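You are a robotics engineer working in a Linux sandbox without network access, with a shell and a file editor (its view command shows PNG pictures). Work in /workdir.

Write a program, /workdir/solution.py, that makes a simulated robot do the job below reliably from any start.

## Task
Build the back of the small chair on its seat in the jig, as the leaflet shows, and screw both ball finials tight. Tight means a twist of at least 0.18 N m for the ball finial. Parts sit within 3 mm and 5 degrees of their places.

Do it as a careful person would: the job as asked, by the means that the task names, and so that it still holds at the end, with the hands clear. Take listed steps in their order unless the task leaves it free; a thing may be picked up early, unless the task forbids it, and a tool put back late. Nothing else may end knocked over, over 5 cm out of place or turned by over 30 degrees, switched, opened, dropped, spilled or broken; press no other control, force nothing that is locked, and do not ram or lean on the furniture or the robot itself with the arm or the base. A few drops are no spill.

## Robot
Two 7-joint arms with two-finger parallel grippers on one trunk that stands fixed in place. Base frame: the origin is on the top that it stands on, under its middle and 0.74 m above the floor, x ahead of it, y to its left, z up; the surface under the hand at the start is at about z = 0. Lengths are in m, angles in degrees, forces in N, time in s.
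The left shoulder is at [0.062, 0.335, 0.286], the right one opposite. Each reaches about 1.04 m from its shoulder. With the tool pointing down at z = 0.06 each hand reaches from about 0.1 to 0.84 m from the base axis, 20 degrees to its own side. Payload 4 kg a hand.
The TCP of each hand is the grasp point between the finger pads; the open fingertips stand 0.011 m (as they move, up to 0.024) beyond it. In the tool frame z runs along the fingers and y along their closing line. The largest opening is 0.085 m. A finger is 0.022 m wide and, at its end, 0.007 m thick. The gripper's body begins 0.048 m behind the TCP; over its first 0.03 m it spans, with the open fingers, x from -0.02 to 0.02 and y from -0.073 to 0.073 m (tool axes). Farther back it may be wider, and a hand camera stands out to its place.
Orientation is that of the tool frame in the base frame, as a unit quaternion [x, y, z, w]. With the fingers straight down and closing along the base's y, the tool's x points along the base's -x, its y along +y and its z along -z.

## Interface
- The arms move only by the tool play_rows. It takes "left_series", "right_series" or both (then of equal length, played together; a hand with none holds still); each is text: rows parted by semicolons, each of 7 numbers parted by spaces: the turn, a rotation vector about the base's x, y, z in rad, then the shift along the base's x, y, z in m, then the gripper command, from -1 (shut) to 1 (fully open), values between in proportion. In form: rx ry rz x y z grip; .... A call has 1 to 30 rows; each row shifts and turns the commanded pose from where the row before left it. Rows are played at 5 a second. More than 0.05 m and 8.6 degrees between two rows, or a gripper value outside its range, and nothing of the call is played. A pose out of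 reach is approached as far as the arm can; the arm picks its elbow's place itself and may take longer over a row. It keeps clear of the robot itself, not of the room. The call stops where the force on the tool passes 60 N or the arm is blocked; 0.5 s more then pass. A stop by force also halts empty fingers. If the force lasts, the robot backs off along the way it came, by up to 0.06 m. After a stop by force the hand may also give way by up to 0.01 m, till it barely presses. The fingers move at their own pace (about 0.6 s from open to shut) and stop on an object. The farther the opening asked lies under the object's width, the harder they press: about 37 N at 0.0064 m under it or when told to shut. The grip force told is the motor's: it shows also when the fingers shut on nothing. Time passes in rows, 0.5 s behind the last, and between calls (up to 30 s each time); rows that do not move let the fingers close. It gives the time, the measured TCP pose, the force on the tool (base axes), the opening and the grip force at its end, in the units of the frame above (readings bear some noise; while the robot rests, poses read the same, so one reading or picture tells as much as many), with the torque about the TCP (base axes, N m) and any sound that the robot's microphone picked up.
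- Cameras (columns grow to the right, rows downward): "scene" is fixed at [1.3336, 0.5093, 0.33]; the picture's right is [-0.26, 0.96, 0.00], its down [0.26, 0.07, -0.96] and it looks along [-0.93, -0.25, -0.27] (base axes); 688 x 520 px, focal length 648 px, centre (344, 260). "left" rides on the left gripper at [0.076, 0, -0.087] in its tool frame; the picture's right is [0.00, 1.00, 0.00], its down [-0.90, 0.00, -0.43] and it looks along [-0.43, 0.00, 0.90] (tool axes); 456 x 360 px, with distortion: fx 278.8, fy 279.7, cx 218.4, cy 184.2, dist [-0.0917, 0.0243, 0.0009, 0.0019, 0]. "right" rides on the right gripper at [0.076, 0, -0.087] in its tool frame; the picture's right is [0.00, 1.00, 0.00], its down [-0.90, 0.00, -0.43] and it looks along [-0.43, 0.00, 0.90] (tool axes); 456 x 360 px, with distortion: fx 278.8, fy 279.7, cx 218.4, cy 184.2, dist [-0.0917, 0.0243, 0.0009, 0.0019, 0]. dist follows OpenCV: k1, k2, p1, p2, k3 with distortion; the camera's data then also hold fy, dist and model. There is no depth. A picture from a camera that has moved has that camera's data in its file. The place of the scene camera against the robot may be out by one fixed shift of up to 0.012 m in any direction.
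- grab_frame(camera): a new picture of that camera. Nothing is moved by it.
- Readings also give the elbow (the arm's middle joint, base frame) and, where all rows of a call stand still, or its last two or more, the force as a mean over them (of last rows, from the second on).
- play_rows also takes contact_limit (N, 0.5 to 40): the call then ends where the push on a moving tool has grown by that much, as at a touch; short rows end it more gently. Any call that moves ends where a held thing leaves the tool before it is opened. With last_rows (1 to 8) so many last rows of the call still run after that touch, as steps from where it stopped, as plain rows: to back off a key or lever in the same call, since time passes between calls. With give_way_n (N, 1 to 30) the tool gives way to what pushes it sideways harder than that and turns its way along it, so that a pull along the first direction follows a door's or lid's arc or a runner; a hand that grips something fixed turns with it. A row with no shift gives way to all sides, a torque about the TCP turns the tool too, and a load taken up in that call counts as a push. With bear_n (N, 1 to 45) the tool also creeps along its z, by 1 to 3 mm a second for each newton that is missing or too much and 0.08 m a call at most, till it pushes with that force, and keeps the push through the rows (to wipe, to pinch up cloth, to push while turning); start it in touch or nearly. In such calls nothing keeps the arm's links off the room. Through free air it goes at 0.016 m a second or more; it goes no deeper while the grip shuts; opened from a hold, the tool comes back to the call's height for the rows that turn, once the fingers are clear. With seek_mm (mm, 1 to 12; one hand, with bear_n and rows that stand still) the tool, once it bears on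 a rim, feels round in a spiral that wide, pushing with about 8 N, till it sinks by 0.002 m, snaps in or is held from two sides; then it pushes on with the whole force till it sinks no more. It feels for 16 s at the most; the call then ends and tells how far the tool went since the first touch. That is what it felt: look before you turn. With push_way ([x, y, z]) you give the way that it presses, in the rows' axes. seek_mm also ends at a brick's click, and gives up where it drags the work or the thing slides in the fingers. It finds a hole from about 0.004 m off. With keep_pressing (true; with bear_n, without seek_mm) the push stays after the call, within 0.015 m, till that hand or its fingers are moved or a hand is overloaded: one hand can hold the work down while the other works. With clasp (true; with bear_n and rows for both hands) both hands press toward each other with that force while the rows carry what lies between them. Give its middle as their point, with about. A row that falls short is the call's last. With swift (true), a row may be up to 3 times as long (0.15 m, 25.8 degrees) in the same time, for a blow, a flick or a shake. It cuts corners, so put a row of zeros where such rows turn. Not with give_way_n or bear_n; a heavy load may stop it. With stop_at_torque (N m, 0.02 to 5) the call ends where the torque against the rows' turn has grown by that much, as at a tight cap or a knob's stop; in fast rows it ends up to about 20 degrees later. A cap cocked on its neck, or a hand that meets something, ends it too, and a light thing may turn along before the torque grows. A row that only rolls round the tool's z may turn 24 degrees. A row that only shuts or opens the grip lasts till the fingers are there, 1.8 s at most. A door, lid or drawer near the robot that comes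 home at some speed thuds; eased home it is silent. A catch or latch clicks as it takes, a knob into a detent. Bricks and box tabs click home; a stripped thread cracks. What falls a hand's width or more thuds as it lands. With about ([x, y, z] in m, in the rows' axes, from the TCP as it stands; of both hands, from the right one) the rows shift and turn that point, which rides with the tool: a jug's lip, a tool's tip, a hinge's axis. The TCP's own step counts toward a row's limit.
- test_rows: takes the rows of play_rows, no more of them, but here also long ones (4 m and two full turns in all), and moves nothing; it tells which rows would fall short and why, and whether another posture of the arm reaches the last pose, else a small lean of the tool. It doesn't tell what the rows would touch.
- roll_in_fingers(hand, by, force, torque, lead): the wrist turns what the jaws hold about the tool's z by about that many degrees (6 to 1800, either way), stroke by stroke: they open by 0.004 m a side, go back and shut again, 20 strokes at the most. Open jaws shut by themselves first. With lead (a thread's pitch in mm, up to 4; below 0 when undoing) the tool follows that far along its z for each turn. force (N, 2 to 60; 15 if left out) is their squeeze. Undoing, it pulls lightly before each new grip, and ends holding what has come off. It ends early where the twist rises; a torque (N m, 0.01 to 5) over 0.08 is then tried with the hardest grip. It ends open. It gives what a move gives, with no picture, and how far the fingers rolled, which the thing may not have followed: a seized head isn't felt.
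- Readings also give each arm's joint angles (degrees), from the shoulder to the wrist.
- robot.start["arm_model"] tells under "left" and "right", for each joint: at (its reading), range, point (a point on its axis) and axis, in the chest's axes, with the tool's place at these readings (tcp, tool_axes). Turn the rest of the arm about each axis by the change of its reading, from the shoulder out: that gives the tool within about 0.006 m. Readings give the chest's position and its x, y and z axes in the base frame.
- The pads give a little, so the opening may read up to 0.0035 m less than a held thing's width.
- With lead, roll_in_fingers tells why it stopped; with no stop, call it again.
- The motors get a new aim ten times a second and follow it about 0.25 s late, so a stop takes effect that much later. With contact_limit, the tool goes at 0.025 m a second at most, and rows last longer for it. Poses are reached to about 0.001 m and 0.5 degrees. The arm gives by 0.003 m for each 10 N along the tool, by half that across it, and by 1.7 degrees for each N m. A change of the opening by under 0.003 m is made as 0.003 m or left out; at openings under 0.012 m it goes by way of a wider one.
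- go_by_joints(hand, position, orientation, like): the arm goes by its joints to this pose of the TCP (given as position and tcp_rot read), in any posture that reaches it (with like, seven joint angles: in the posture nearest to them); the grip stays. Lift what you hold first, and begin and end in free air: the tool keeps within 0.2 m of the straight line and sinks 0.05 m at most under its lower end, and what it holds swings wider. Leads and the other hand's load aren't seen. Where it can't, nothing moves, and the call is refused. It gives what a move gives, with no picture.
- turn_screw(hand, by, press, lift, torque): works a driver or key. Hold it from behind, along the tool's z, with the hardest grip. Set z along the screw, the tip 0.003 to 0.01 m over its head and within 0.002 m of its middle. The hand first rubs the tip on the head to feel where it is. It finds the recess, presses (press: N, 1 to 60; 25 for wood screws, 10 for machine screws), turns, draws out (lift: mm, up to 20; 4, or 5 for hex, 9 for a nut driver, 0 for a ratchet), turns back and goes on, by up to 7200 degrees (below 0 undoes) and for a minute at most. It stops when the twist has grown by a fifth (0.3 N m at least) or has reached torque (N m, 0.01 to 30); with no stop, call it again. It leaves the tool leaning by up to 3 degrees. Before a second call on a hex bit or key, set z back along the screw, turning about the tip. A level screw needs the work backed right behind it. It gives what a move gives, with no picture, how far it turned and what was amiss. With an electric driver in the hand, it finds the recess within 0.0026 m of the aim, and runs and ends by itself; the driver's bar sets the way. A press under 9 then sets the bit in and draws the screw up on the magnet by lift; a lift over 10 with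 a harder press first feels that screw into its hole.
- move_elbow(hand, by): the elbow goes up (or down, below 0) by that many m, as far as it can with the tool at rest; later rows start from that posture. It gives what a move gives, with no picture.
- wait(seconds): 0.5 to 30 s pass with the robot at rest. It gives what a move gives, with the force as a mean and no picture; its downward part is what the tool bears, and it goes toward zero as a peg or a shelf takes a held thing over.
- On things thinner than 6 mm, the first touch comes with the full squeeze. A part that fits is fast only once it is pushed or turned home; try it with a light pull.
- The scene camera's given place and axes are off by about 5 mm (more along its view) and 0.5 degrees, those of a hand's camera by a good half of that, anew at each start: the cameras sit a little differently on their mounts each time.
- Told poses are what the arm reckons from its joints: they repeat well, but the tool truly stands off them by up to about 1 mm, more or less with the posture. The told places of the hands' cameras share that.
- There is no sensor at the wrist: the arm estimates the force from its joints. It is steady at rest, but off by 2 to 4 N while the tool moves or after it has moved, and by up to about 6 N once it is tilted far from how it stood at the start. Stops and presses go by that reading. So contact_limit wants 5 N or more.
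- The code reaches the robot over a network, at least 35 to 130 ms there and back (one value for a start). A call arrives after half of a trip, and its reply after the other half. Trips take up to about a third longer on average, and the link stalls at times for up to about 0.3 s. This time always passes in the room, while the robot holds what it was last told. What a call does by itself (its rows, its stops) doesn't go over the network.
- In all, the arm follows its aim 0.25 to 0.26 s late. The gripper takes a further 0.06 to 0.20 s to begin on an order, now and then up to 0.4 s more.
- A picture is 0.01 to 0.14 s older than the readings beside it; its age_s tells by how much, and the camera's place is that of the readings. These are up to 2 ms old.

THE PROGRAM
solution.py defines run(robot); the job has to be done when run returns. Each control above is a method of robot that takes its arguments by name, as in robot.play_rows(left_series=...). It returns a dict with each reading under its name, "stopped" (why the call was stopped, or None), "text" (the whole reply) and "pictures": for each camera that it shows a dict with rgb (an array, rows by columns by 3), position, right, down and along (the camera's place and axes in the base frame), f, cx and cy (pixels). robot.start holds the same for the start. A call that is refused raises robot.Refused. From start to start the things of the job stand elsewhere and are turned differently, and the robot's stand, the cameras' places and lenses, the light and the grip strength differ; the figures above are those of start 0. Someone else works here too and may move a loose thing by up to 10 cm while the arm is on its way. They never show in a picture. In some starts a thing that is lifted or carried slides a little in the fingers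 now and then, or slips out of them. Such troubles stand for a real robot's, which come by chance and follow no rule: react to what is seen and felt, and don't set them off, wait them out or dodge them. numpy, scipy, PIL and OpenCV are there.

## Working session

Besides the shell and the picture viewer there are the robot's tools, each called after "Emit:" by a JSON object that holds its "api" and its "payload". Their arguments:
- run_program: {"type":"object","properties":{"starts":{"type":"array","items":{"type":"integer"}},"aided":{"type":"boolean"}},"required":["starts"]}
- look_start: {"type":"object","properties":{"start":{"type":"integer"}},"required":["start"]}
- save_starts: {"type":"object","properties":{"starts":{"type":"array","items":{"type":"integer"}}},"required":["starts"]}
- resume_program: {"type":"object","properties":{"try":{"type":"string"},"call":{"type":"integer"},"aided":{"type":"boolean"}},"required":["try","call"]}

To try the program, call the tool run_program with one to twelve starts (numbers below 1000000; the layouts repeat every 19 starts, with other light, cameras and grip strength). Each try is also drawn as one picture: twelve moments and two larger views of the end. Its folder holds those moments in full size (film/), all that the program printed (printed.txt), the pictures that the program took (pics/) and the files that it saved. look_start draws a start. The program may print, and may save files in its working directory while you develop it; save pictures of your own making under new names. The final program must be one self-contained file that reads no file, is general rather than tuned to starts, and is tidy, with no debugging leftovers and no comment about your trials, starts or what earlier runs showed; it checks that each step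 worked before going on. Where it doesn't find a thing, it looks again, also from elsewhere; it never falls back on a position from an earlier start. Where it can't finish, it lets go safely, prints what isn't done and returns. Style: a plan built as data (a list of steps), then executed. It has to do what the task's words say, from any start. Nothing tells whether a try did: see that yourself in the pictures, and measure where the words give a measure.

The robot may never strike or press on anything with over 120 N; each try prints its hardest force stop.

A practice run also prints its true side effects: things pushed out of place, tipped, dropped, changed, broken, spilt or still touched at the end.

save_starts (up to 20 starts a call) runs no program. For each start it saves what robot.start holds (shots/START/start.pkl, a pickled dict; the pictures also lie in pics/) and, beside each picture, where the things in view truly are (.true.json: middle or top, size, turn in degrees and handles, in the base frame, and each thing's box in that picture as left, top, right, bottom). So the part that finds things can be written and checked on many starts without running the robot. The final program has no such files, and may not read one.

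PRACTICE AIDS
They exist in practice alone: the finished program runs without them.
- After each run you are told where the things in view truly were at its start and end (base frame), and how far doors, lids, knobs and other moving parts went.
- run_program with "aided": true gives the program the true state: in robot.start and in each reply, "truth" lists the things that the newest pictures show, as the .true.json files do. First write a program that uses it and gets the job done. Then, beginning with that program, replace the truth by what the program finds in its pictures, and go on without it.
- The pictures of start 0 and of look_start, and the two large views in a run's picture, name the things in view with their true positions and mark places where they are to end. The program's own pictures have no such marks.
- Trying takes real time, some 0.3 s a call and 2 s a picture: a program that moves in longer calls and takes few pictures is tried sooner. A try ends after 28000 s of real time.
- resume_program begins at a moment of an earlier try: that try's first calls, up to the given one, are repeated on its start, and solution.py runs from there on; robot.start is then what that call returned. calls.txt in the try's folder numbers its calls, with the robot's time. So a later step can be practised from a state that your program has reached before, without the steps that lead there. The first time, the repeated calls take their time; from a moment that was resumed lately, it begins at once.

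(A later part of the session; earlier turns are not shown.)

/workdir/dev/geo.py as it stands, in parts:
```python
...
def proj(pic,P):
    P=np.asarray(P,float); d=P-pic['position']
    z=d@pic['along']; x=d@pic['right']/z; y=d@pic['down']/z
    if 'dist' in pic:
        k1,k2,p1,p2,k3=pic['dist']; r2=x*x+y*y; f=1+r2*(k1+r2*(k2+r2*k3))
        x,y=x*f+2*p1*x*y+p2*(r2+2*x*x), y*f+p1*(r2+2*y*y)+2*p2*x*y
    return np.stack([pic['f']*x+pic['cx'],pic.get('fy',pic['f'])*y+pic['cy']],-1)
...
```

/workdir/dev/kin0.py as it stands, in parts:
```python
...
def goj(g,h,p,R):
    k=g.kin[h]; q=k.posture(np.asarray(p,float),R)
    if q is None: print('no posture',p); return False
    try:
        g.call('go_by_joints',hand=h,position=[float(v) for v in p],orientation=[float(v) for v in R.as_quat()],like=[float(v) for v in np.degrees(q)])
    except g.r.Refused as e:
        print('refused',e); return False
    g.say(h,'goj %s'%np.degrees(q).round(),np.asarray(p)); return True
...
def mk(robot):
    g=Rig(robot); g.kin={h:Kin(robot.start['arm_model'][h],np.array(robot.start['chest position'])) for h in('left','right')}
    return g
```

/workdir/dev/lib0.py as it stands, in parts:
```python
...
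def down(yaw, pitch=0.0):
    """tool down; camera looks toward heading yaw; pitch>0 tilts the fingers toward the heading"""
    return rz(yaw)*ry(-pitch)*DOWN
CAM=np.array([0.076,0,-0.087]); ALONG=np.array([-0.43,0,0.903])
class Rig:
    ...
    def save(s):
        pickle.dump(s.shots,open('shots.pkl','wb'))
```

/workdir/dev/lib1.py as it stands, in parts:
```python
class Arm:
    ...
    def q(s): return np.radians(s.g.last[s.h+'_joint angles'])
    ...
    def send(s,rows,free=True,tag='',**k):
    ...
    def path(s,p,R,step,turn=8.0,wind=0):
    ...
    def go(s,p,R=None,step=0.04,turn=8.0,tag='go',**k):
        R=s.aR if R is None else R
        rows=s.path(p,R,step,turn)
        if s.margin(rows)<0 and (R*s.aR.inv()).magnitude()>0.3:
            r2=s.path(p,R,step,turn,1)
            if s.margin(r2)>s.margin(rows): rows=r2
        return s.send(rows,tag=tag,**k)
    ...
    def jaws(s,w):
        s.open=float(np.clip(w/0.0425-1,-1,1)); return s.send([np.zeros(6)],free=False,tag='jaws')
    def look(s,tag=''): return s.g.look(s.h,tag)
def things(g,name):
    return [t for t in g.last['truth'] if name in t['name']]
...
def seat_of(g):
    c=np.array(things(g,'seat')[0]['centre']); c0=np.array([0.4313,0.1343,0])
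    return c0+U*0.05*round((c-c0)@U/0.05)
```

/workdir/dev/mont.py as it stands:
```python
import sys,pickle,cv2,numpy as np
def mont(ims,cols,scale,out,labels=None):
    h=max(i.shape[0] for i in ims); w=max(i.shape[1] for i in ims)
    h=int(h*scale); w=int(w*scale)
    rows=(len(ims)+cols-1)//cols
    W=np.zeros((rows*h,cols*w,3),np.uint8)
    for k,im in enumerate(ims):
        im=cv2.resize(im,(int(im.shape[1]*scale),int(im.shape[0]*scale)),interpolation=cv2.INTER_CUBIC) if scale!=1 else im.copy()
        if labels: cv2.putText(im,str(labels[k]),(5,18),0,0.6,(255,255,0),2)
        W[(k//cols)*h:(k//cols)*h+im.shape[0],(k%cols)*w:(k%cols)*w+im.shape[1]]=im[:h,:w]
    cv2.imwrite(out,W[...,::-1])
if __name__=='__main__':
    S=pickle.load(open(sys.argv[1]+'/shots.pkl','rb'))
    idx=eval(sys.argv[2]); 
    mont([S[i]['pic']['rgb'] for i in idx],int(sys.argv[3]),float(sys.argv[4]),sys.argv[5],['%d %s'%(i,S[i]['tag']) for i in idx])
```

```bash
cd /workdir; python3 dev/trouble.py runs/015_start{26,32,34,35,40,43} | grep -v "finial" | sed 's/; the commanded.*//; s/stopped in row//' | cut -c1-130 | head -20
```

```text
runs/015_start26
runs/015_start32
runs/015_start34
runs/015_start35
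runs/015_start40
runs/015_start43
   11 32.9 post carry rel [-0.1 -0.2 88.4] d [0.1 0.3 0.5] tilt 0 yaw 46.0 w 0.016 z 0.2534 
   12 33.7 post lower rel [-0.1  0.3 88.6] d [0.  0.6 0.2] tilt 1 yaw 46.0 w 0.016 z 0.2386 
   15 36.1 post lower rel [ 0.1 -0.9 88.7] d [ 0.3 -1.2  0.1] tilt 0 yaw 46.0 w 0.016 z 0.2387 
   40 84.4 lower carry rel [-0.5 -1.  16.5] d [-0.2 -0.5  2.6] tilt 0 yaw 45.0 w 0.03 z 0.3045 
```

```bash
cd /workdir; python3 dev/mont.py runs/004_start0 "[3,4,5,6,7,8,9,10,11,12,13,14]" 4 1 /tmp/m.png
```

```text
(no output)
```

View /tmp/m.png

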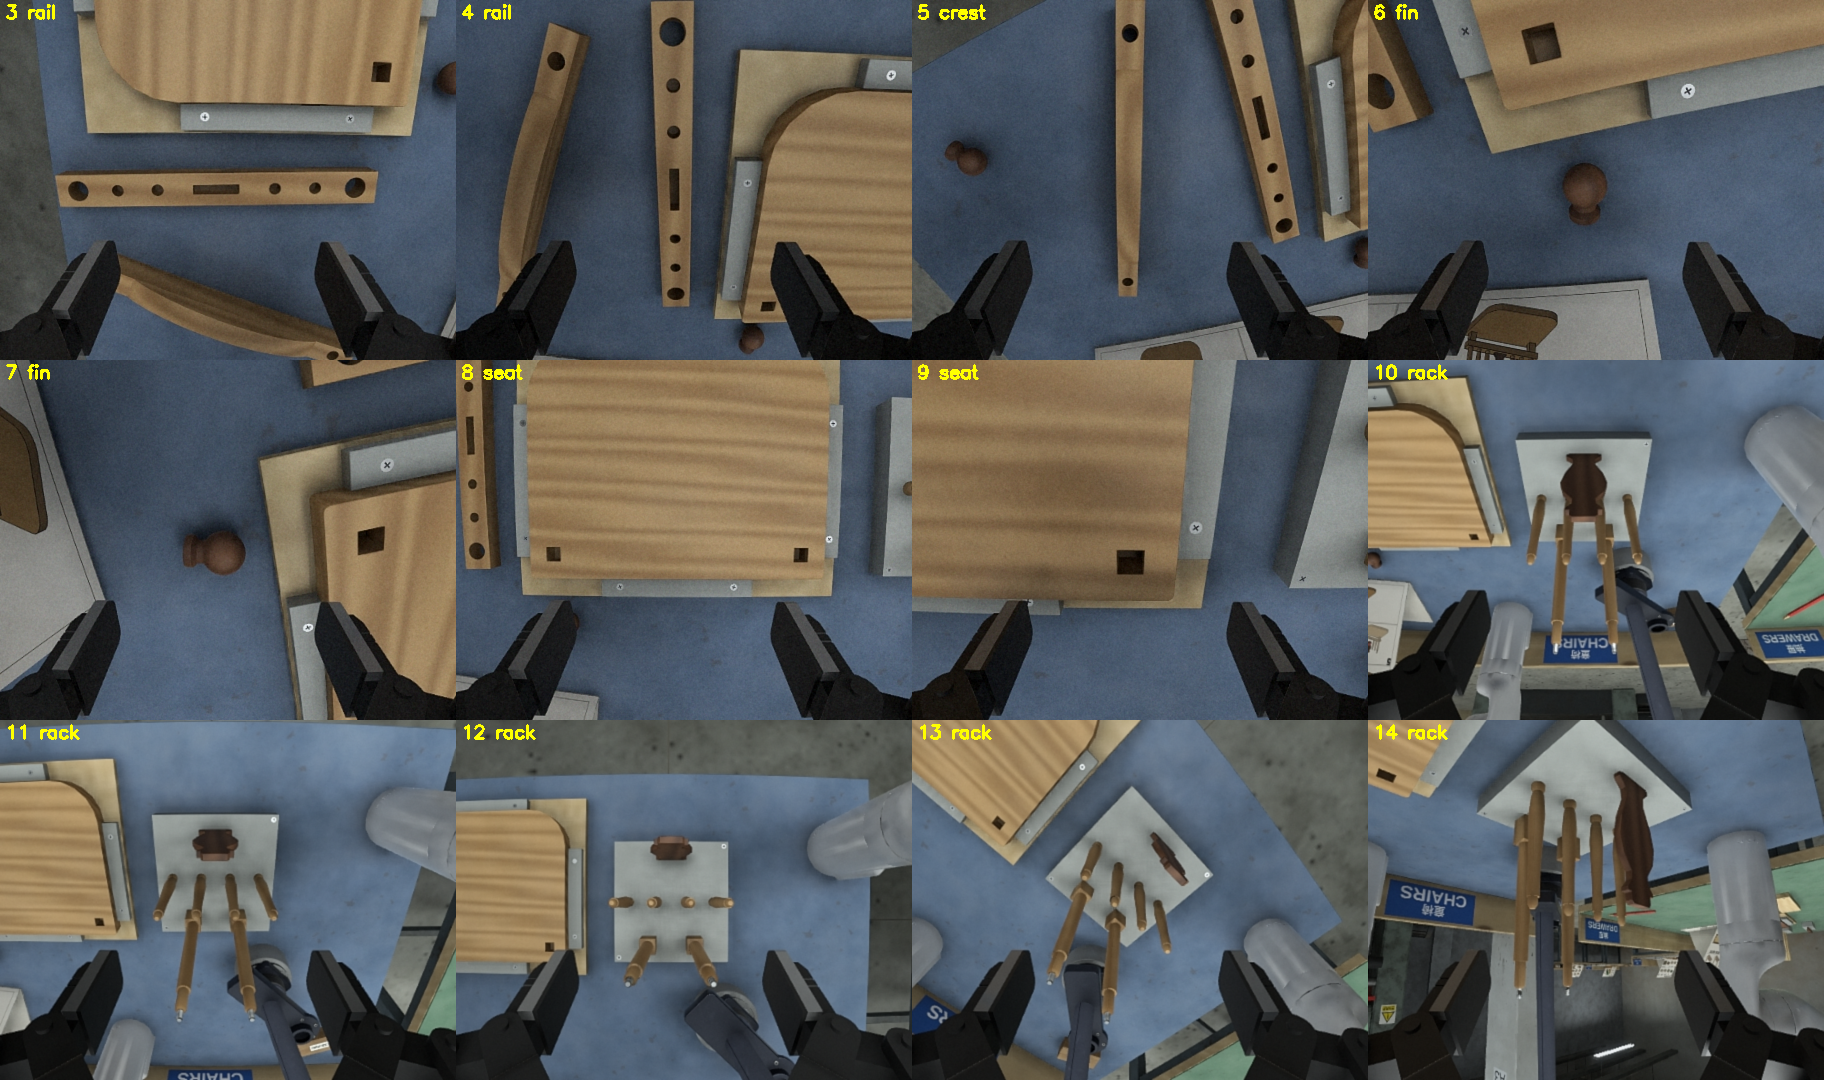

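```bash
mkdir -p /workdir/src && cd /workdir && cat > src/00_head.py <<'E'
"""Build the back of the small chair on its seat and screw both ball finials tight.

The left hand does the work. The right hand watches what it holds from the side, and helps to
turn over a rail that has fallen. Only the shapes of the kit are known beforehand: every place is
found by fitting their outlines to the pictures. Lengths are in m, angles in degrees, poses are
4 x 4 matrices in the base frame.
"""
import itertools
import math
from collections import namedtuple
from functools import lru_cache

import cv2
import numpy as np
from scipy import ndimage
from scipy.spatial import ConvexHull
from scipy.spatial.transform import Rotation

MM = 0.001
X, Y, Z = np.eye(3)


class Setback(Exception):
    """Something did not go as meant; the step may be tried again."""


# ---------------------------------------------------------------------------------- poses

def shift(x=0.0, y=0.0, z=0.0):
    pose = np.eye(4)
    pose[:3, 3] = x, y, z
    return pose


def turn(axis, degrees=None):
    """A turn about an axis; without degrees, the axis is a rotation vector in rad."""
    vector = np.array(axis, float) * (1.0 if degrees is None else math.radians(degrees))
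    pose = np.eye(4)
    pose[:3, :3] = cv2.Rodrigues(vector)[0]
    return pose


def frame(x, z, origin):
    """The pose with this z axis, and with its x axis as near to x as can be."""
    z = unit(z)
    y = unit(np.cross(z, x))
    pose = shift(*origin)
    pose[:3, :3] = np.column_stack([np.cross(y, z), y, z])
    return pose


def unit(vectors):
    vectors = np.asarray(vectors, float)
    return vectors / (np.linalg.norm(vectors, axis=-1, keepdims=True) + 1e-12)


def inverse(pose):
    back = np.eye(4)
    back[:3, :3] = pose[:3, :3].T
    back[:3, 3] = -pose[:3, :3].T @ pose[:3, 3]
    return back


def carry(pose, points):
    return np.asarray(points, float) @ pose[:3, :3].T + pose[:3, 3]


def turn_between(start, end):
    """The rotation vector (base axes, rad) that leads from one pose to another."""
    return Rotation.from_matrix(end[:3, :3] @ start[:3, :3].T).as_rotvec()


def apart(first, second):
    """Distance and angle between two poses."""
    return (np.linalg.norm(first[:3, 3] - second[:3, 3]),
            math.degrees(np.linalg.norm(turn_between(first, second))))


def heading(degrees):
    return np.array([math.cos(math.radians(degrees)), math.sin(math.radians(degrees)), 0.0])


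def azimuth(vector):
    return math.degrees(math.atan2(vector[1], vector[0]))


def between(start, end, step=0.04, angle=8.0, long_way=False):
    """Poses on the straight way to end. The turn about the vertical may go the long way round."""
    whole = Rotation.from_rotvec(turn_between(start, end))
    quaternion = whole.as_quat()
    yaw = (2 * math.atan2(quaternion[2], quaternion[3]) + math.pi) % math.tau - math.pi
    swing = (Rotation.from_rotvec(-yaw * Z) * whole).as_rotvec()
    if long_way:
        yaw -= math.copysign(math.tau, yaw)
    way = end[:3, 3] - start[:3, 3]
    count = max(1, math.ceil(np.linalg.norm(way) / step),
                math.ceil(math.degrees(math.hypot(yaw, np.linalg.norm(swing))) / angle))
    poses = []
    for share in np.arange(1, count + 1) / count:
        pose = turn(yaw * share * Z) @ turn(swing * share) @ start
        pose[:3, 3] = start[:3, 3] + share * way
        poses.append(pose)
    return poses


E
cat > src/10_solid.py <<'E'
# --------------------------------------------------------------------------------- shapes

class Solid:
    """A union of convex pieces, each given by its corners in mm, with the rims of its holes."""

    def __init__(self, pieces, holes=(), spacing=5.0):
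        self.pieces = [np.asarray(piece, float) * MM for piece in pieces]
        self.spacing = spacing * MM
        planes, edges = [], []
        for corners in self.pieces:
            hull = ConvexHull(corners)
            planes.append(np.unique(hull.equations.round(6), axis=0))
            for face, (triangle, beside) in enumerate(zip(hull.simplices, hull.neighbors)):
                for corner, other in enumerate(beside):
                    normals = hull.equations[[face, other], :3]
                    if other > face and normals[0] @ normals[1] < 0.9999:
                        edges.append((*corners[np.delete(triangle, corner)], *normals))
        self.planes = np.vstack(planes)
        self.first_plane = np.cumsum([0] + [len(group) for group in planes[:-1]])
        self.corners = np.vstack(self.pieces)
        self.low, self.high = self.corners.min(0), self.corners.max(0)
        self.middle = (self.low + self.high) / 2
        self.edges = self._sample(edges)
        self.rims = self._sample([(rim[i - 1] * MM, rim[i] * MM, facing, facing)
                                  for rim, facing in holes for i in range(len(rim))])
        points = np.vstack([self.corners, self.edges[:, 0]])
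        cells = np.round(points / (0.7 * self.spacing))
        self.skin = points[np.unique(cells, axis=0, return_index=True)[1]]

    def _sample(self, edges):
        """Rows of (point, direction, the normals of the two faces) along the edges."""
        rows = []
        for start, end, *normals in edges:
            count = max(1, round(np.linalg.norm(end - start) / self.spacing))
            rows += [(start + (end - start) * (i + 0.5) / count, unit(end - start), *normals)
                     for i in range(count)]
        return np.array(rows, float).reshape(-1, 4, 3)

    def distance(self, points):
        """A lower bound on how far each point is from the solid; below 0 inside it."""
        heights = points @ self.planes[:, :3].T + self.planes[:, 3]
        return np.maximum.reduceat(heights, self.first_plane, axis=1).min(1)

    def depth(self, eye, rays):
        """How many of its own lengths each ray from the eye runs before it meets the solid."""
        depths = np.full(len(rays), np.inf)
        with np.errstate(divide="ignore", invalid="ignore"):
            slabs = np.sort([(self.low - eye) / rays, (self.high - eye) / rays], axis=0)
            near = slabs[0].max(1) <= slabs[1].min(1)
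            slope = rays[near] @ self.planes[:, :3].T
            reach = -(self.planes[:, :3] @ eye + self.planes[:, 3]) / slope
        enter = np.maximum.reduceat(np.where(slope < 0, reach, -np.inf), self.first_plane, axis=1)
        leave = np.minimum.reduceat(np.where(slope >= 0, reach, np.inf), self.first_plane, axis=1)
        depths[near] = np.where((enter < leave) & (enter > 0), enter, np.inf).min(1)
        return depths


def box(xs, ys, zs):
    return list(itertools.product(xs, ys, zs))


def ring(radius, z, x=0.0, sides=20):
    angles = (np.arange(sides) + 0.5) * math.tau / sides
    radius *= 2 / (1 + math.cos(math.pi / sides))
    return np.column_stack([x + radius * np.cos(angles), radius * np.sin(angles), np.full(sides, z)])


def turned(*profile, sides=20):
    """A convex piece that is round about z, from (height, radius) pairs."""
    return np.vstack([ring(radius, z, sides=sides) for z, radius in profile])


def board(thickness, *profile):
    """A convex piece of a flat board in the x-z plane, from (height, half width) pairs."""
    return [corner for z, half in profile
            for corner in box((-half, half), (-thickness / 2, thickness / 2), (z,))]


def slot(x, y, length, width, z):
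    return np.array([(x + i * length / 2, y + j * width / 2, z)
                     for i, j in ((-1, -1), (1, -1), (1, 1), (-1, 1))])


E
cat > dev/e10.py <<'E'
def run(robot):
    g=mk(robot); A=Arm(g,'left'); B=Arm(g,'right')
    globals()['print']=lambda *a: None
    SEAT=seat_of(g)
    def S(u,v,z): return SEAT+u*U+v*V+[0,0,z]
    R=down(-135)
    B.go(B.p+[0,0,0.05]); B.go([0.4,-0.45,0.36],down(-80))
    A.go([0.42,0.3,0.35],down(-60))
    def view(p,d,yaw,pitch,tag):
        Rv=down(yaw,pitch); q=np.asarray(p)-Rv.apply(CAM+d*ALONG)
        A.go(np.r_[A.ap[:2],max(A.ap[2],q[2])]); A.go(np.r_[q[:2],A.ap[2]],Rv); A.go(q); A.look(tag)
    A.open=1
    for yaw,pitch in ((-135,0),(-90,-25),(-45,0),(0,-10),(45,5),(90,-20),(135,0),(180,0)):
        view(S(0,0,0.037),0.33,yaw,pitch,'jig'); A.go(A.ap+Z*0.05)
    for u,v in ((0.13,0.1),(0.13,-0.1),(-0.13,-0.1),(-0.13,0.1)):
        view(S(u,v,0.037),0.2,-135 if u>0 else -90,-15,'corner'); A.go(A.ap+Z*0.15)
    def lay(src,zg,foot,dst,yaw,Rg=R):
        A.open=-0.1
        A.go(np.r_[A.ap[:2],0.35]); A.go(np.r_[src[:2],0.35],Rg); A.go(np.r_[src[:2],zg],step=0.03); A.jaws(0)
        A.go(A.ap+Z*0.03,step=0.01); A.go(np.r_[A.ap[:2],0.45]); A.go(np.r_[dst[:2],0.45],down(yaw)); A.go(np.r_[dst[:2],0.3],down(yaw,55))
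        A.go(np.r_[dst[:2],(zg-foot)*np.cos(np.radians(55))+0.015],step=0.02); A.jaws(0.08); A.go(A.ap-A.R.apply(Z)*0.06); A.go(np.r_[A.ap[:2],0.35]); A.go(A.ap,down(yaw))
    lay(S(-0.28,0.09,0),0.2,0.006,S(-0.12,0.19,0),45)
    lay(S(-0.249,0.025,0),0.14,0.012,S(0.42,0.12,0),-45)
    lay(S(-0.315,-0.045,0),0.135,0.012,S(-0.05,-0.03,0.037),0)
    A.open=1; A.go(S(0,0,0.4),down(-90))
    g.look('scene')
    for name in ('post','spindle','splat'):
        t=min(things(g,name),key=lambda t:t['foot_top_z'][1]); c=np.array(t['centre'])
        for k,(yaw,pitch,d) in enumerate(((t['yaw']-90,-25,0.17 if name=='post' else 0.135),(t['yaw']+90,-25,0.2))):
            view(c,d,yaw,pitch,name); A.go(A.ap+Z*0.2)
    g.save()
E
cat dev/lib0.py dev/kin0.py dev/lib1.py dev/e10.py > solution.py
```

```text
(no output)
```

Emit:
{"api": "run_program", "payload": {"starts": [0], "aided": true}}

```text
start 0: the program ran to its end; ended at 231 s after 136 calls; force stops 0; side effects: none; picture: runs/016_start0/film.png
truly, at the start (base frame, m): chair post middle [0.12, -0.049, 0.123], turned 45.0 degrees; chair post middle [0.17, 0.0, 0.123], turned 45.0 degrees; lower back rail middle [0.611, 0.271, 0.01], turned -44.0 degrees; turned spindle middle [0.144, -0.117, 0.084], turned 45.0 degrees; turned spindle middle [0.175, -0.086, 0.084], turned 45.0 degrees; turned spindle middle [0.206, -0.055, 0.084], turned 45.0 degrees; turned spindle middle [0.238, -0.024, 0.084], turned 45.0 degrees; vase splat middle [0.24, -0.12, 0.084], turned 45.0 degrees; arched crest rail middle [0.699, 0.371, 0.023], turned -67.0 degrees; ball finial middle [0.853, 0.418, 0.013], turned -98.0 degrees; ball finial middle [0.391, 0.351, 0.013], turned 32.0 degrees; leaflet middle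 [0.41, 0.599, 0.133], turned 39.0 degrees; small chair seat middle [0.431, 0.134, 0.025], turned 45.0 degrees
truly, at the end (base frame, m): chair post middle [0.12, -0.049, 0.123], turned 45.0 degrees; chair post middle [0.216, 0.154, 0.117], turned -172.0 degrees; lower back rail middle [0.611, 0.271, 0.01], turned -44.0 degrees; turned spindle middle [0.144, -0.117, 0.084], turned 45.0 degrees; turned spindle middle [0.175, -0.086, 0.084], turned 45.0 degrees; turned spindle middle [0.206, -0.055, 0.084], turned 45.0 degrees; vase splat middle [0.463, 0.077, 0.064], turned -180.0 degrees; arched crest rail middle [0.699, 0.371, 0.023], turned -67.0 degrees; ball finial middle [0.853, 0.418, 0.013], turned -98.0 degrees; ball finial middle [0.391, 0.351, 0.013], turned 32.0 degrees; small chair seat middle [0.431, 0.134, 0.025], turned 45.0 degrees
```

```bash
cd /workdir; python3 dev/mont.py runs/016_start0 "range(19)" 5 0.6 /tmp/m.png
```

```text
(no output)
```

View /tmp/m.png

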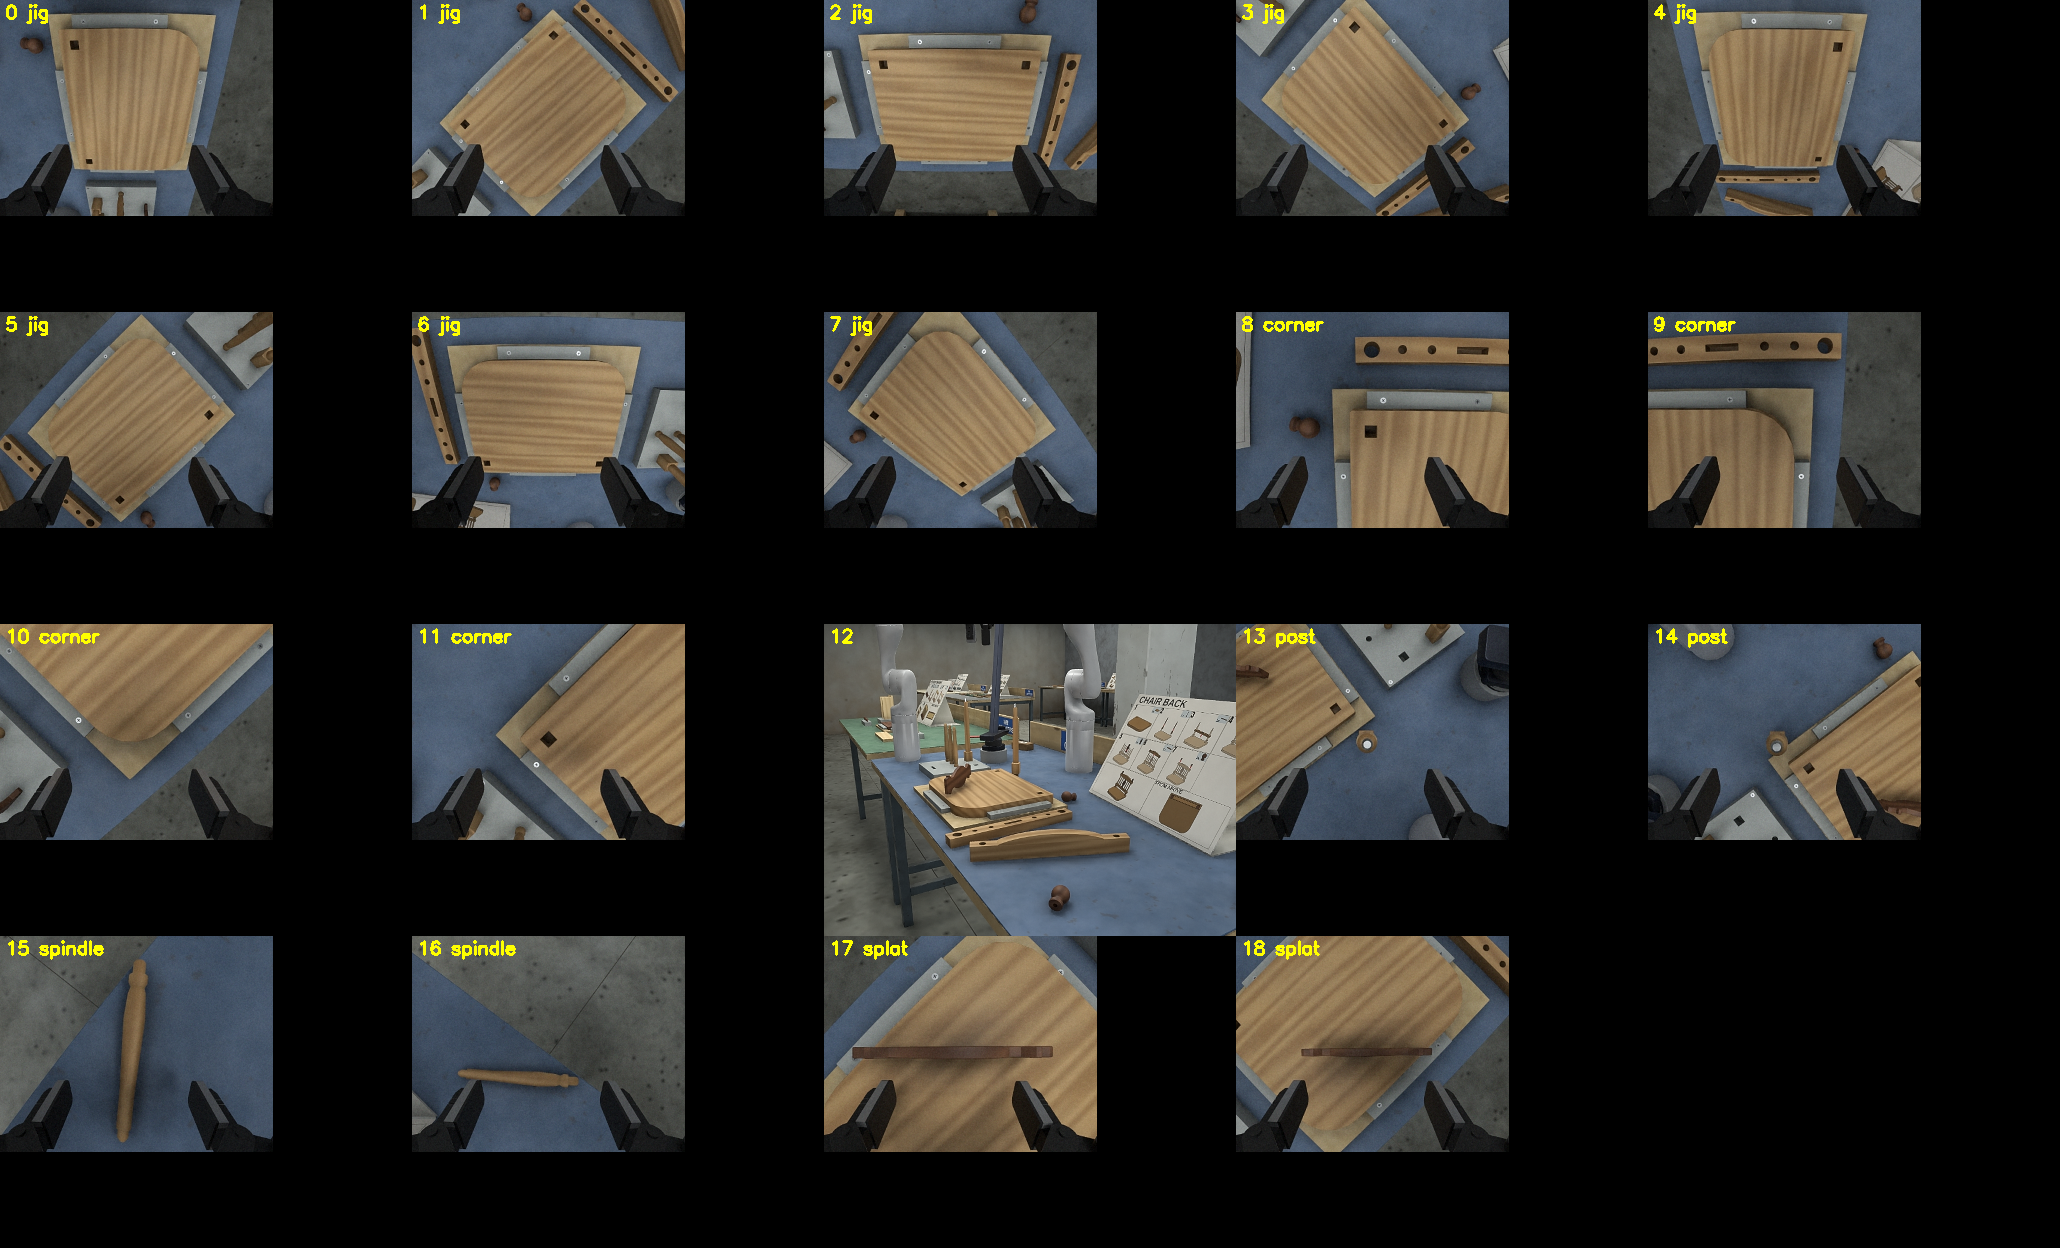

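```bash
cd /workdir && cat > src/30_sight.py <<'E'
# ---------------------------------------------------------------------------------- sight

class Mount:
    """How far a hand's camera sits from its told place, in the camera's own axes."""

    def __init__(self):
        self.error = np.zeros(6)


def small_move(six):
    return shift(*six[:3]) @ turn(six[3:])


class View:
    """A picture, freed of its distortion, with the hands as they stood when it was taken."""

    def __init__(self, picture, mount, hands):
        self.lens = np.array([[picture["f"], 0, picture["cx"]],
                              [0, picture.get("fy", picture["f"]), picture["cy"]], [0, 0, 1.0]])
        self.height, self.width = picture["rgb"].shape[:2]
        source = cv2.initUndistortRectifyMap(self.lens, np.array(picture.get("dist", [0.0] * 5), float),
                                             None, self.lens, (self.width, self.height), cv2.CV_32FC1)
        self.rgb = cv2.remap(np.asarray(picture["rgb"], np.uint8), *source, cv2.INTER_CUBIC,
                             borderMode=cv2.BORDER_REPLICATE)
        red, green, blue = cv2.split(cv2.GaussianBlur(self.rgb.astype(np.float32), (0, 0), 0.7))
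        self.warmth = (red - blue) / (red + blue + 20)
        self.light = np.log((red + green + blue) / 3 + 10)
        self.told = frame(picture["right"], picture["along"], picture["position"])
        self.mount, self.hands = mount, hands

    @property
    def pose(self):
        return self.told @ small_move(self.mount.error)

    def project(self, points):
        """Pixels of points, and whether they lie in the picture."""
        seen = carry(inverse(self.pose), points) @ self.lens.T
        pixels = seen[..., :2] / np.maximum(seen[..., 2:], 0.01)
        inside = (pixels > 3).all(-1) & (pixels < (self.width - 4, self.height - 4)).all(-1)
        return pixels, inside & (seen[..., 2] > 0.02)

    def hidden(self, points, things):
        eye, covered = self.pose[:3, 3], np.zeros(len(points), bool)
        for solid, pose in [*things, *self.hands]:
            covered |= solid.depth(carry(inverse(pose), eye), (points - eye) @ pose[:3, :3]) < 0.995
        return covered

    def mask(self, things, grow=0):
        """Where these things stand in the picture."""
        mask = np.zeros((self.height, self.width), np.uint8)
        for solid, pose in things:
            for piece in solid.pieces:
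                corners = carry(pose, piece)
                if carry(inverse(self.pose), corners)[:, 2].min() > 0.01:
                    outline = cv2.convexHull(np.round(self.project(corners)[0]).astype(np.int32))
                    cv2.fillConvexPoly(mask, outline, 1)
        return cv2.dilate(mask, np.ones((2 * grow + 1,) * 2, np.uint8)) > 0

    def contour(self, solid, pose, others):
        """The visible points of a solid's outline and rims, with their outward ways in the picture."""
        eye = carry(inverse(pose), self.pose[:3, 3])
        facing = np.einsum("nij,nj->ni", solid.edges[:, 2:], eye - solid.edges[:, 0]) > 0
        edges = solid.edges[facing[:, 0] != facing[:, 1]]
        rays = edges[:, 0] - eye
        out = unit(np.cross(edges[:, 1], rays))
        out *= np.sign((out * (edges[:, 2] + edges[:, 3])).sum(1, keepdims=True))
        free = solid.depth(eye, rays + 0.3 * MM * out) > 1 + 4 * MM / np.linalg.norm(rays, axis=1)
        rims = solid.rims[(solid.rims[:, 2] * unit(eye - solid.rims[:, 0])).sum(1) > 0.5]
        rims = rims[solid.depth(eye, rims[:, 0] - eye) > 0.99]
        points = np.vstack([edges[free, 0], rims[:, 0]])
        along = np.vstack([edges[free, 1], rims[:, 1]])
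        out = np.vstack([out[free], np.cross(rims[:, 2], rims[:, 1])])
        pixels, inside = self.project(carry(pose, points))
        tangent = self.project(carry(pose, points + MM * along))[0] - pixels
        normals = unit(tangent) @ [[0, 1], [-1, 0]]
        outward = self.project(carry(pose, points + MM * out))[0] - pixels
        normals *= np.sign((normals * outward).sum(1, keepdims=True))
        keep = inside & ~self.hidden(carry(pose, points), others)
        return points[keep], pixels[keep], normals[keep]

    def edges_near(self, pixels, normals, reach):
        """For each pixel: how far along its normal the likeliest edge lies, and how sharp that is."""
        steps = np.arange(-reach - 1, reach + 1.01, 0.5)
        spots = (pixels[:, None] + steps[:, None] * normals[:, None]).astype(np.float32)
        sideways = (normals @ [[0, 1], [-1, 0]])[:, None].astype(np.float32)
        slopes = []
        for image in (self.warmth, self.light):
            profile = sum(cv2.remap(image, spots + side * sideways, None, cv2.INTER_CUBIC,
                                    borderMode=cv2.BORDER_REPLICATE) for side in (-1, 0, 1)) / 3
            slopes.append(profile[:, 2:] - profile[:, :-2])
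        sharp = np.maximum(-slopes[0], 0) + 0.3 * np.abs(slopes[1])
        before, here, after = sharp[:, :-2], sharp[:, 1:-1], sharp[:, 2:]
        steps = steps[2:-2]
        peaks = here * ((here >= before) & (here > after))
        best = np.argmax(peaks * np.exp(-(steps / reach) ** 2), axis=1)
        pick = np.arange(len(best)), best
        bend = np.minimum(before[pick] - 2 * here[pick] + after[pick], -1e-6)
        return steps[best] + np.clip(0.25 * (before[pick] - after[pick]) / bend, -0.5, 0.5), peaks[pick]


Fit = namedtuple("Fit", "pose quality count")


def fit(views, solid, start, slack, others=(), about=None, reaches=(6, 4, 3, 2, 2), calibrate=False):
    """Move a solid till its outline lies on the edges in all views.

    slack tells how far it may be off (three lengths in mm, three angles) in the frame about.
    With calibrate, the mount of the views' camera is fitted along with it.
    """
    about = start @ shift(*solid.middle) if about is None else about
    local = inverse(about) @ start
    mount = views[0].mount
    sigma = np.r_[np.multiply(slack[:3], MM), np.radians(slack[3:]), [2 * MM] * 3, [0.004] * 3] + 1e-7
    size = 12 if calibrate else 6
    move, errors, sharpness = np.zeros(6), [], []
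    for reach in reaches:
        matches = []
        for view in views:
            points, pixels, normals = view.contour(solid, about @ small_move(move) @ local, others)
            if len(points):
                offsets, sharp = view.edges_near(pixels, normals, reach)
                lines = np.column_stack([normals, -(normals * pixels).sum(1) - offsets]) @ view.lens
                matches.append((view, carry(local, points), lines, sharp))
        if not matches:
            return Fit(start, 0.0, 0)
        for _ in range(3):
            stiffness = np.diag(sigma[:size] ** -2)
            pull = stiffness @ np.r_[move, mount.error][:size]
            errors, sharpness = [], []
            for view, points, lines, sharp in matches:
                into_camera = inverse(view.pose) @ about
                moved = carry(small_move(move), points)
                seen = carry(into_camera, moved)
                error = (lines * seen).sum(1) / seen[:, 2]
                by_camera = lines / seen[:, 2:]
                by_solid = by_camera @ into_camera[:3, :3]
                slope = np.hstack([by_solid, np.cross(moved - move[:3], by_solid),
                                   -by_camera, -np.cross(seen, by_camera)])[:, :size]
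                weight = np.minimum(sharp / 0.06, 1) ** 2 / (1 + (error / (0.3 * reach)) ** 2) ** 2
                stiffness += slope.T @ (slope * weight[:, None])
                pull += slope.T @ (weight * error)
                errors.append(error)
                sharpness.append(sharp)
            step = np.linalg.solve(stiffness, pull)
            move -= step[:6]
            if calibrate:
                mount.error = mount.error - step[6:]
    errors, sharpness = np.concatenate(errors), np.concatenate(sharpness)
    quality = np.mean(np.exp(-(errors / 1.2) ** 2) * np.clip(sharpness / 0.025, 0, 1))
    return Fit(about @ small_move(move) @ local, float(quality), len(errors))


E
cat > dev/dv.py <<'E'
# offline helpers: exec'd after the src modules
import pickle, glob, time
np.set_printoptions(precision=2, suppress=True, linewidth=200)
def sv(n,im): cv2.imwrite(n,np.ascontiguousarray(im[...,::-1]))
def overlay(view,solid,pose,others=(),scale=2,im=None,col=(0,255,0)):
    if im is None: im=cv2.resize(view.rgb,None,fx=scale,fy=scale,interpolation=cv2.INTER_CUBIC)
    p,px,n=view.contour(solid,pose,others)
    for a in px: cv2.circle(im,tuple(np.round(((a+0.5)*scale-0.5)*16).astype(int).tolist()),10,col,-1,cv2.LINE_AA,4)
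    return im
def rect(view,T,xr,yr,res,grid=10):
    A,B=np.meshgrid(np.arange(xr[0],xr[1],res),np.arange(yr[1],yr[0],-res))
    px,_=view.project(carry(T,np.stack([A,B,0*A],-1)*MM))
    im=cv2.remap(view.rgb,px.astype(np.float32),None,cv2.INTER_CUBIC)
    im=(255*(im/255.)**0.7).astype(np.uint8)
    if grid:
        for a in np.arange(np.ceil(xr[0]/grid)*grid,xr[1],grid):
            x=int(round((a-xr[0])/res)); im[::6,min(x,im.shape[1]-1)]=(0,255,0); cv2.putText(im,'%d'%a,(x+2,12),0,0.35,(255,255,0),1)
        for b in np.arange(np.ceil(yr[0]/grid)*grid,yr[1],grid):
            y=int(round((yr[1]-b)/res)); im[min(y,im.shape[0]-1),::6]=(0,255,0); cv2.putText(im,'%d'%b,(2,y-2),0,0.35,(255,255,0),1)
    return im
def tile(ims,cols,name='/tmp/m.png'):
    h=max(i.shape[0] for i in ims); w=max(i.shape[1] for i in ims); rows=(len(ims)+cols-1)//cols
    W=np.zeros((rows*h,cols*w,3),np.uint8)
    for k,im in enumerate(ims): W[k//cols*h:k//cols*h+im.shape[0],k%cols*w:k%cols*w+im.shape[1]]=im
    sv(name,W)
def show(T): return '%s yaw %.2f rv %s'%(T[:3,3]*1000,azimuth(T[:3,0]),np.degrees(turn_between(turn(Z,azimuth(T[:3,0])),T)))
SEAT0=shift(0.4313,0.1343,0)@turn(Z,45)
E
cat > /tmp/t.py <<'E'
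for f in ('src/00_head.py','src/10_solid.py','src/30_sight.py','dev/dv.py'): exec(open(f).read())
S=pickle.load(open('runs/016_start0/shots.pkl','rb'))
m=Mount(); V=[View(s['pic'],m,[]) for s in S]
print(S[0]['pic']['right'],S[0]['pic']['position'])
mort=Solid([box((-1,1),(-1,1),(-1,1))],[(slot(x,95,14.6,14.6,37),Z) for x in (-125,125)],2.5); mort.edges=mort.edges[:0]
r=fit(V[:12],mort,SEAT0,(5,5,0,0,0,2),calibrate=True,reaches=(10,8,6,4,3,2,2)); print(show(r.pose),r[1:],m.error*1000)
pickle.dump(m.error,open('/tmp/m0.pkl','wb'))
T=r.pose
tile([rect(V[8],T@shift(z=0.012),(110,200),(40,170),0.25),rect(V[8],T@shift(z=0.037),(110,200),(40,170),0.25),rect(V[9],T@shift(z=0.012),(60,200),(-170,-40),0.25),rect(V[9],T@shift(z=0.037),(60,200),(-170,-40),0.25)],4)
E
python3 /tmp/t.py
```

```text
[ 0.71 -0.71 -0.  ] [0.53 0.24 0.33]
[431.19 134.39   0.  ] yaw 44.96 rv [-0.  0. -0.] (0.8406222963415239, 432) [ 0.23 -3.5   2.49  3.85  2.66 -3.05]
```

View /tmp/m.png

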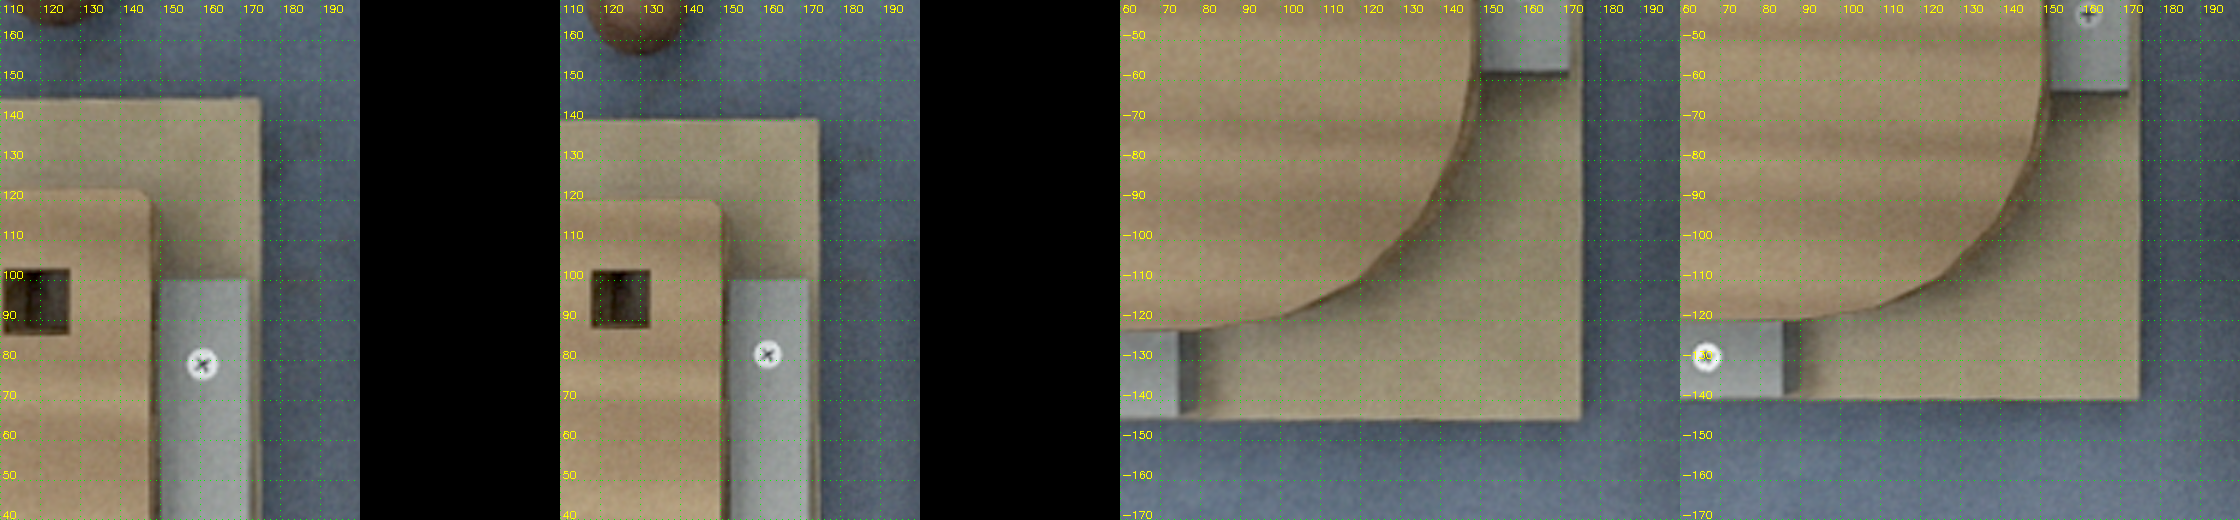

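```bash
cd /workdir && cat > /tmp/t.py <<'E'
for f in ('src/00_head.py','src/10_solid.py','src/30_sight.py','dev/dv.py'): exec(open(f).read())
S=pickle.load(open('runs/016_start0/shots.pkl','rb'))
m=Mount(); m.error=pickle.load(open('/tmp/m0.pkl','rb')); V=[View(s['pic'],m,[]) for s in S]
T=SEAT0
a=rect(V[1],T@shift(z=0.024),(-190,190),(-160,160),0.6,20)
b=rect(V[13],T@shift(z=0.024),(-410,-220),(-100,140),0.4,10)
t=[t for t in S[15]['truth'] if 'spindle' in t['name'] and t['foot_top_z'][1]<0.05][0]; print(t)
P=shift(*t['centre'])@turn(Z,t['yaw']+0)
c=rect(V[15],P,(-80,80),(-20,20),0.125,5)
d=rect(V[15],P@turn(Z,90),(-80,80),(-20,20),0.125,5)
W=np.zeros((600+640,1280,3),np.uint8); W[:a.shape[0],:a.shape[1]]=a; W[:600,700:700+b.shape[1]]=b[:600]; W[600:920]=c; W[920:]=d
sv('/tmp/m.png',W)
E
python3 /tmp/t.py
```

```text
{'name': 'turned spindle', 'centre': [0.745, 0.692, 0.008], 'size': [0.017, 0.017, 0.143], 'yaw': -101.0, 'tilt': 92, 'foot_top_z': [-0.006, 0.022]}
```

View /tmp/m.png

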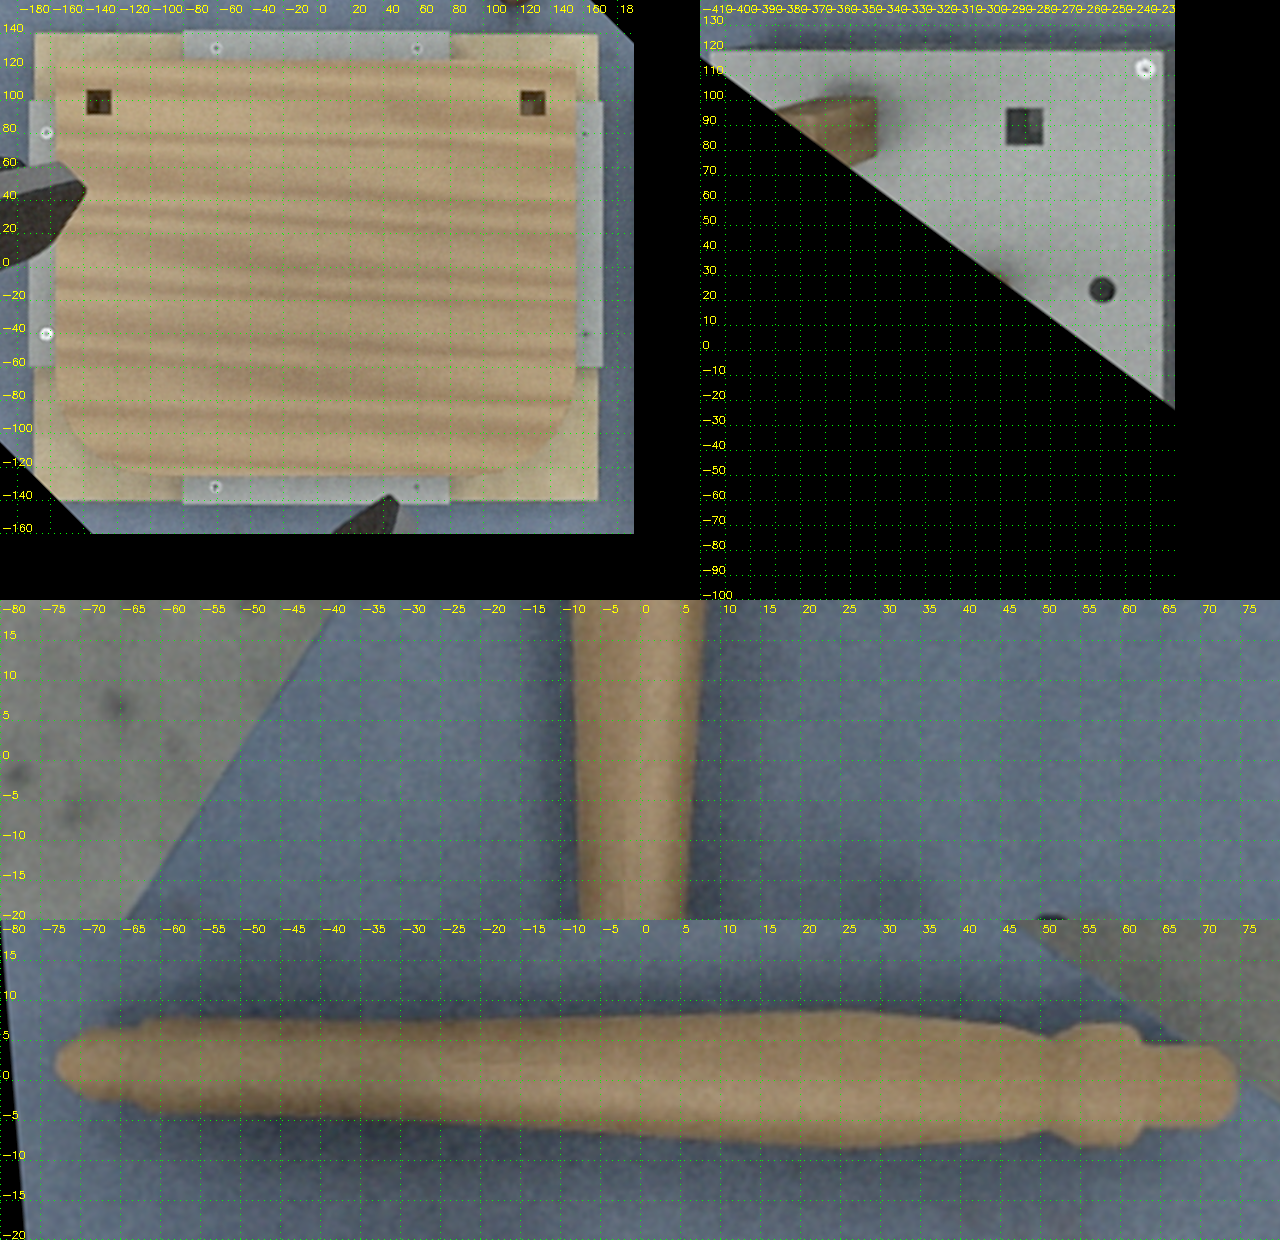

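```bash
cd /workdir; tail -1 runs/016_start0/calls.txt; cat > dev/e11.py <<'E'
def run(robot):
    g=mk(robot); A=Arm(g,'left'); B=Arm(g,'right')
    SEAT=np.array([0.4313,0.1343,0])
    def S(u,v,z): return SEAT+u*U+v*V+[0,0,z]
    def view(H,p,d,yaw,pitch,tag):
        Rv=down(yaw,pitch); q=np.asarray(p)-Rv.apply(CAM+d*ALONG)
        H.send(H.path(np.r_[H.ap[:2],0.4],H.aR,0.04))
        if goj(g,H.h,np.r_[q[:2],0.4],Rv):
            H.ap=H.p; H.aR=H.R; H.go(q,step=0.03); H.look(tag)
    # camera on top: pitch below 0
    view(A,[0.699,0.371,0.023],0.25,23+180,-75,'crest')
    view(A,[0.853,0.418,0.013],0.14,172+90,-25,'finial')
    view(A,[0.853,0.418,0.013],0.15,172,-25,'finial')
    view(A,S(-0.315,0.02,0.024),0.35,-135,-15,'rack')
    A.go(np.r_[A.ap[:2],0.4]); A.go([0.5,0.45,0.4])
    view(B,[0.463,0.077,0.064],0.17,270,-80,'splat')
    view(B,[0.216,0.154,0.07],0.2,290,-85,'post')
    view(B,[0.216,0.154,0.19],0.2,290,-100,'post')
    for yaw,pitch in ((-90,-25),(0,-10),(90,-20),(180,0)):
        view(B,S(0,0,0.037),0.38,yaw,pitch,'jig')
    g.save()
E
cat dev/lib0.py dev/kin0.py dev/lib1.py dev/e11.py > solution.py
```

```text
136 230.7 s play_rows
```

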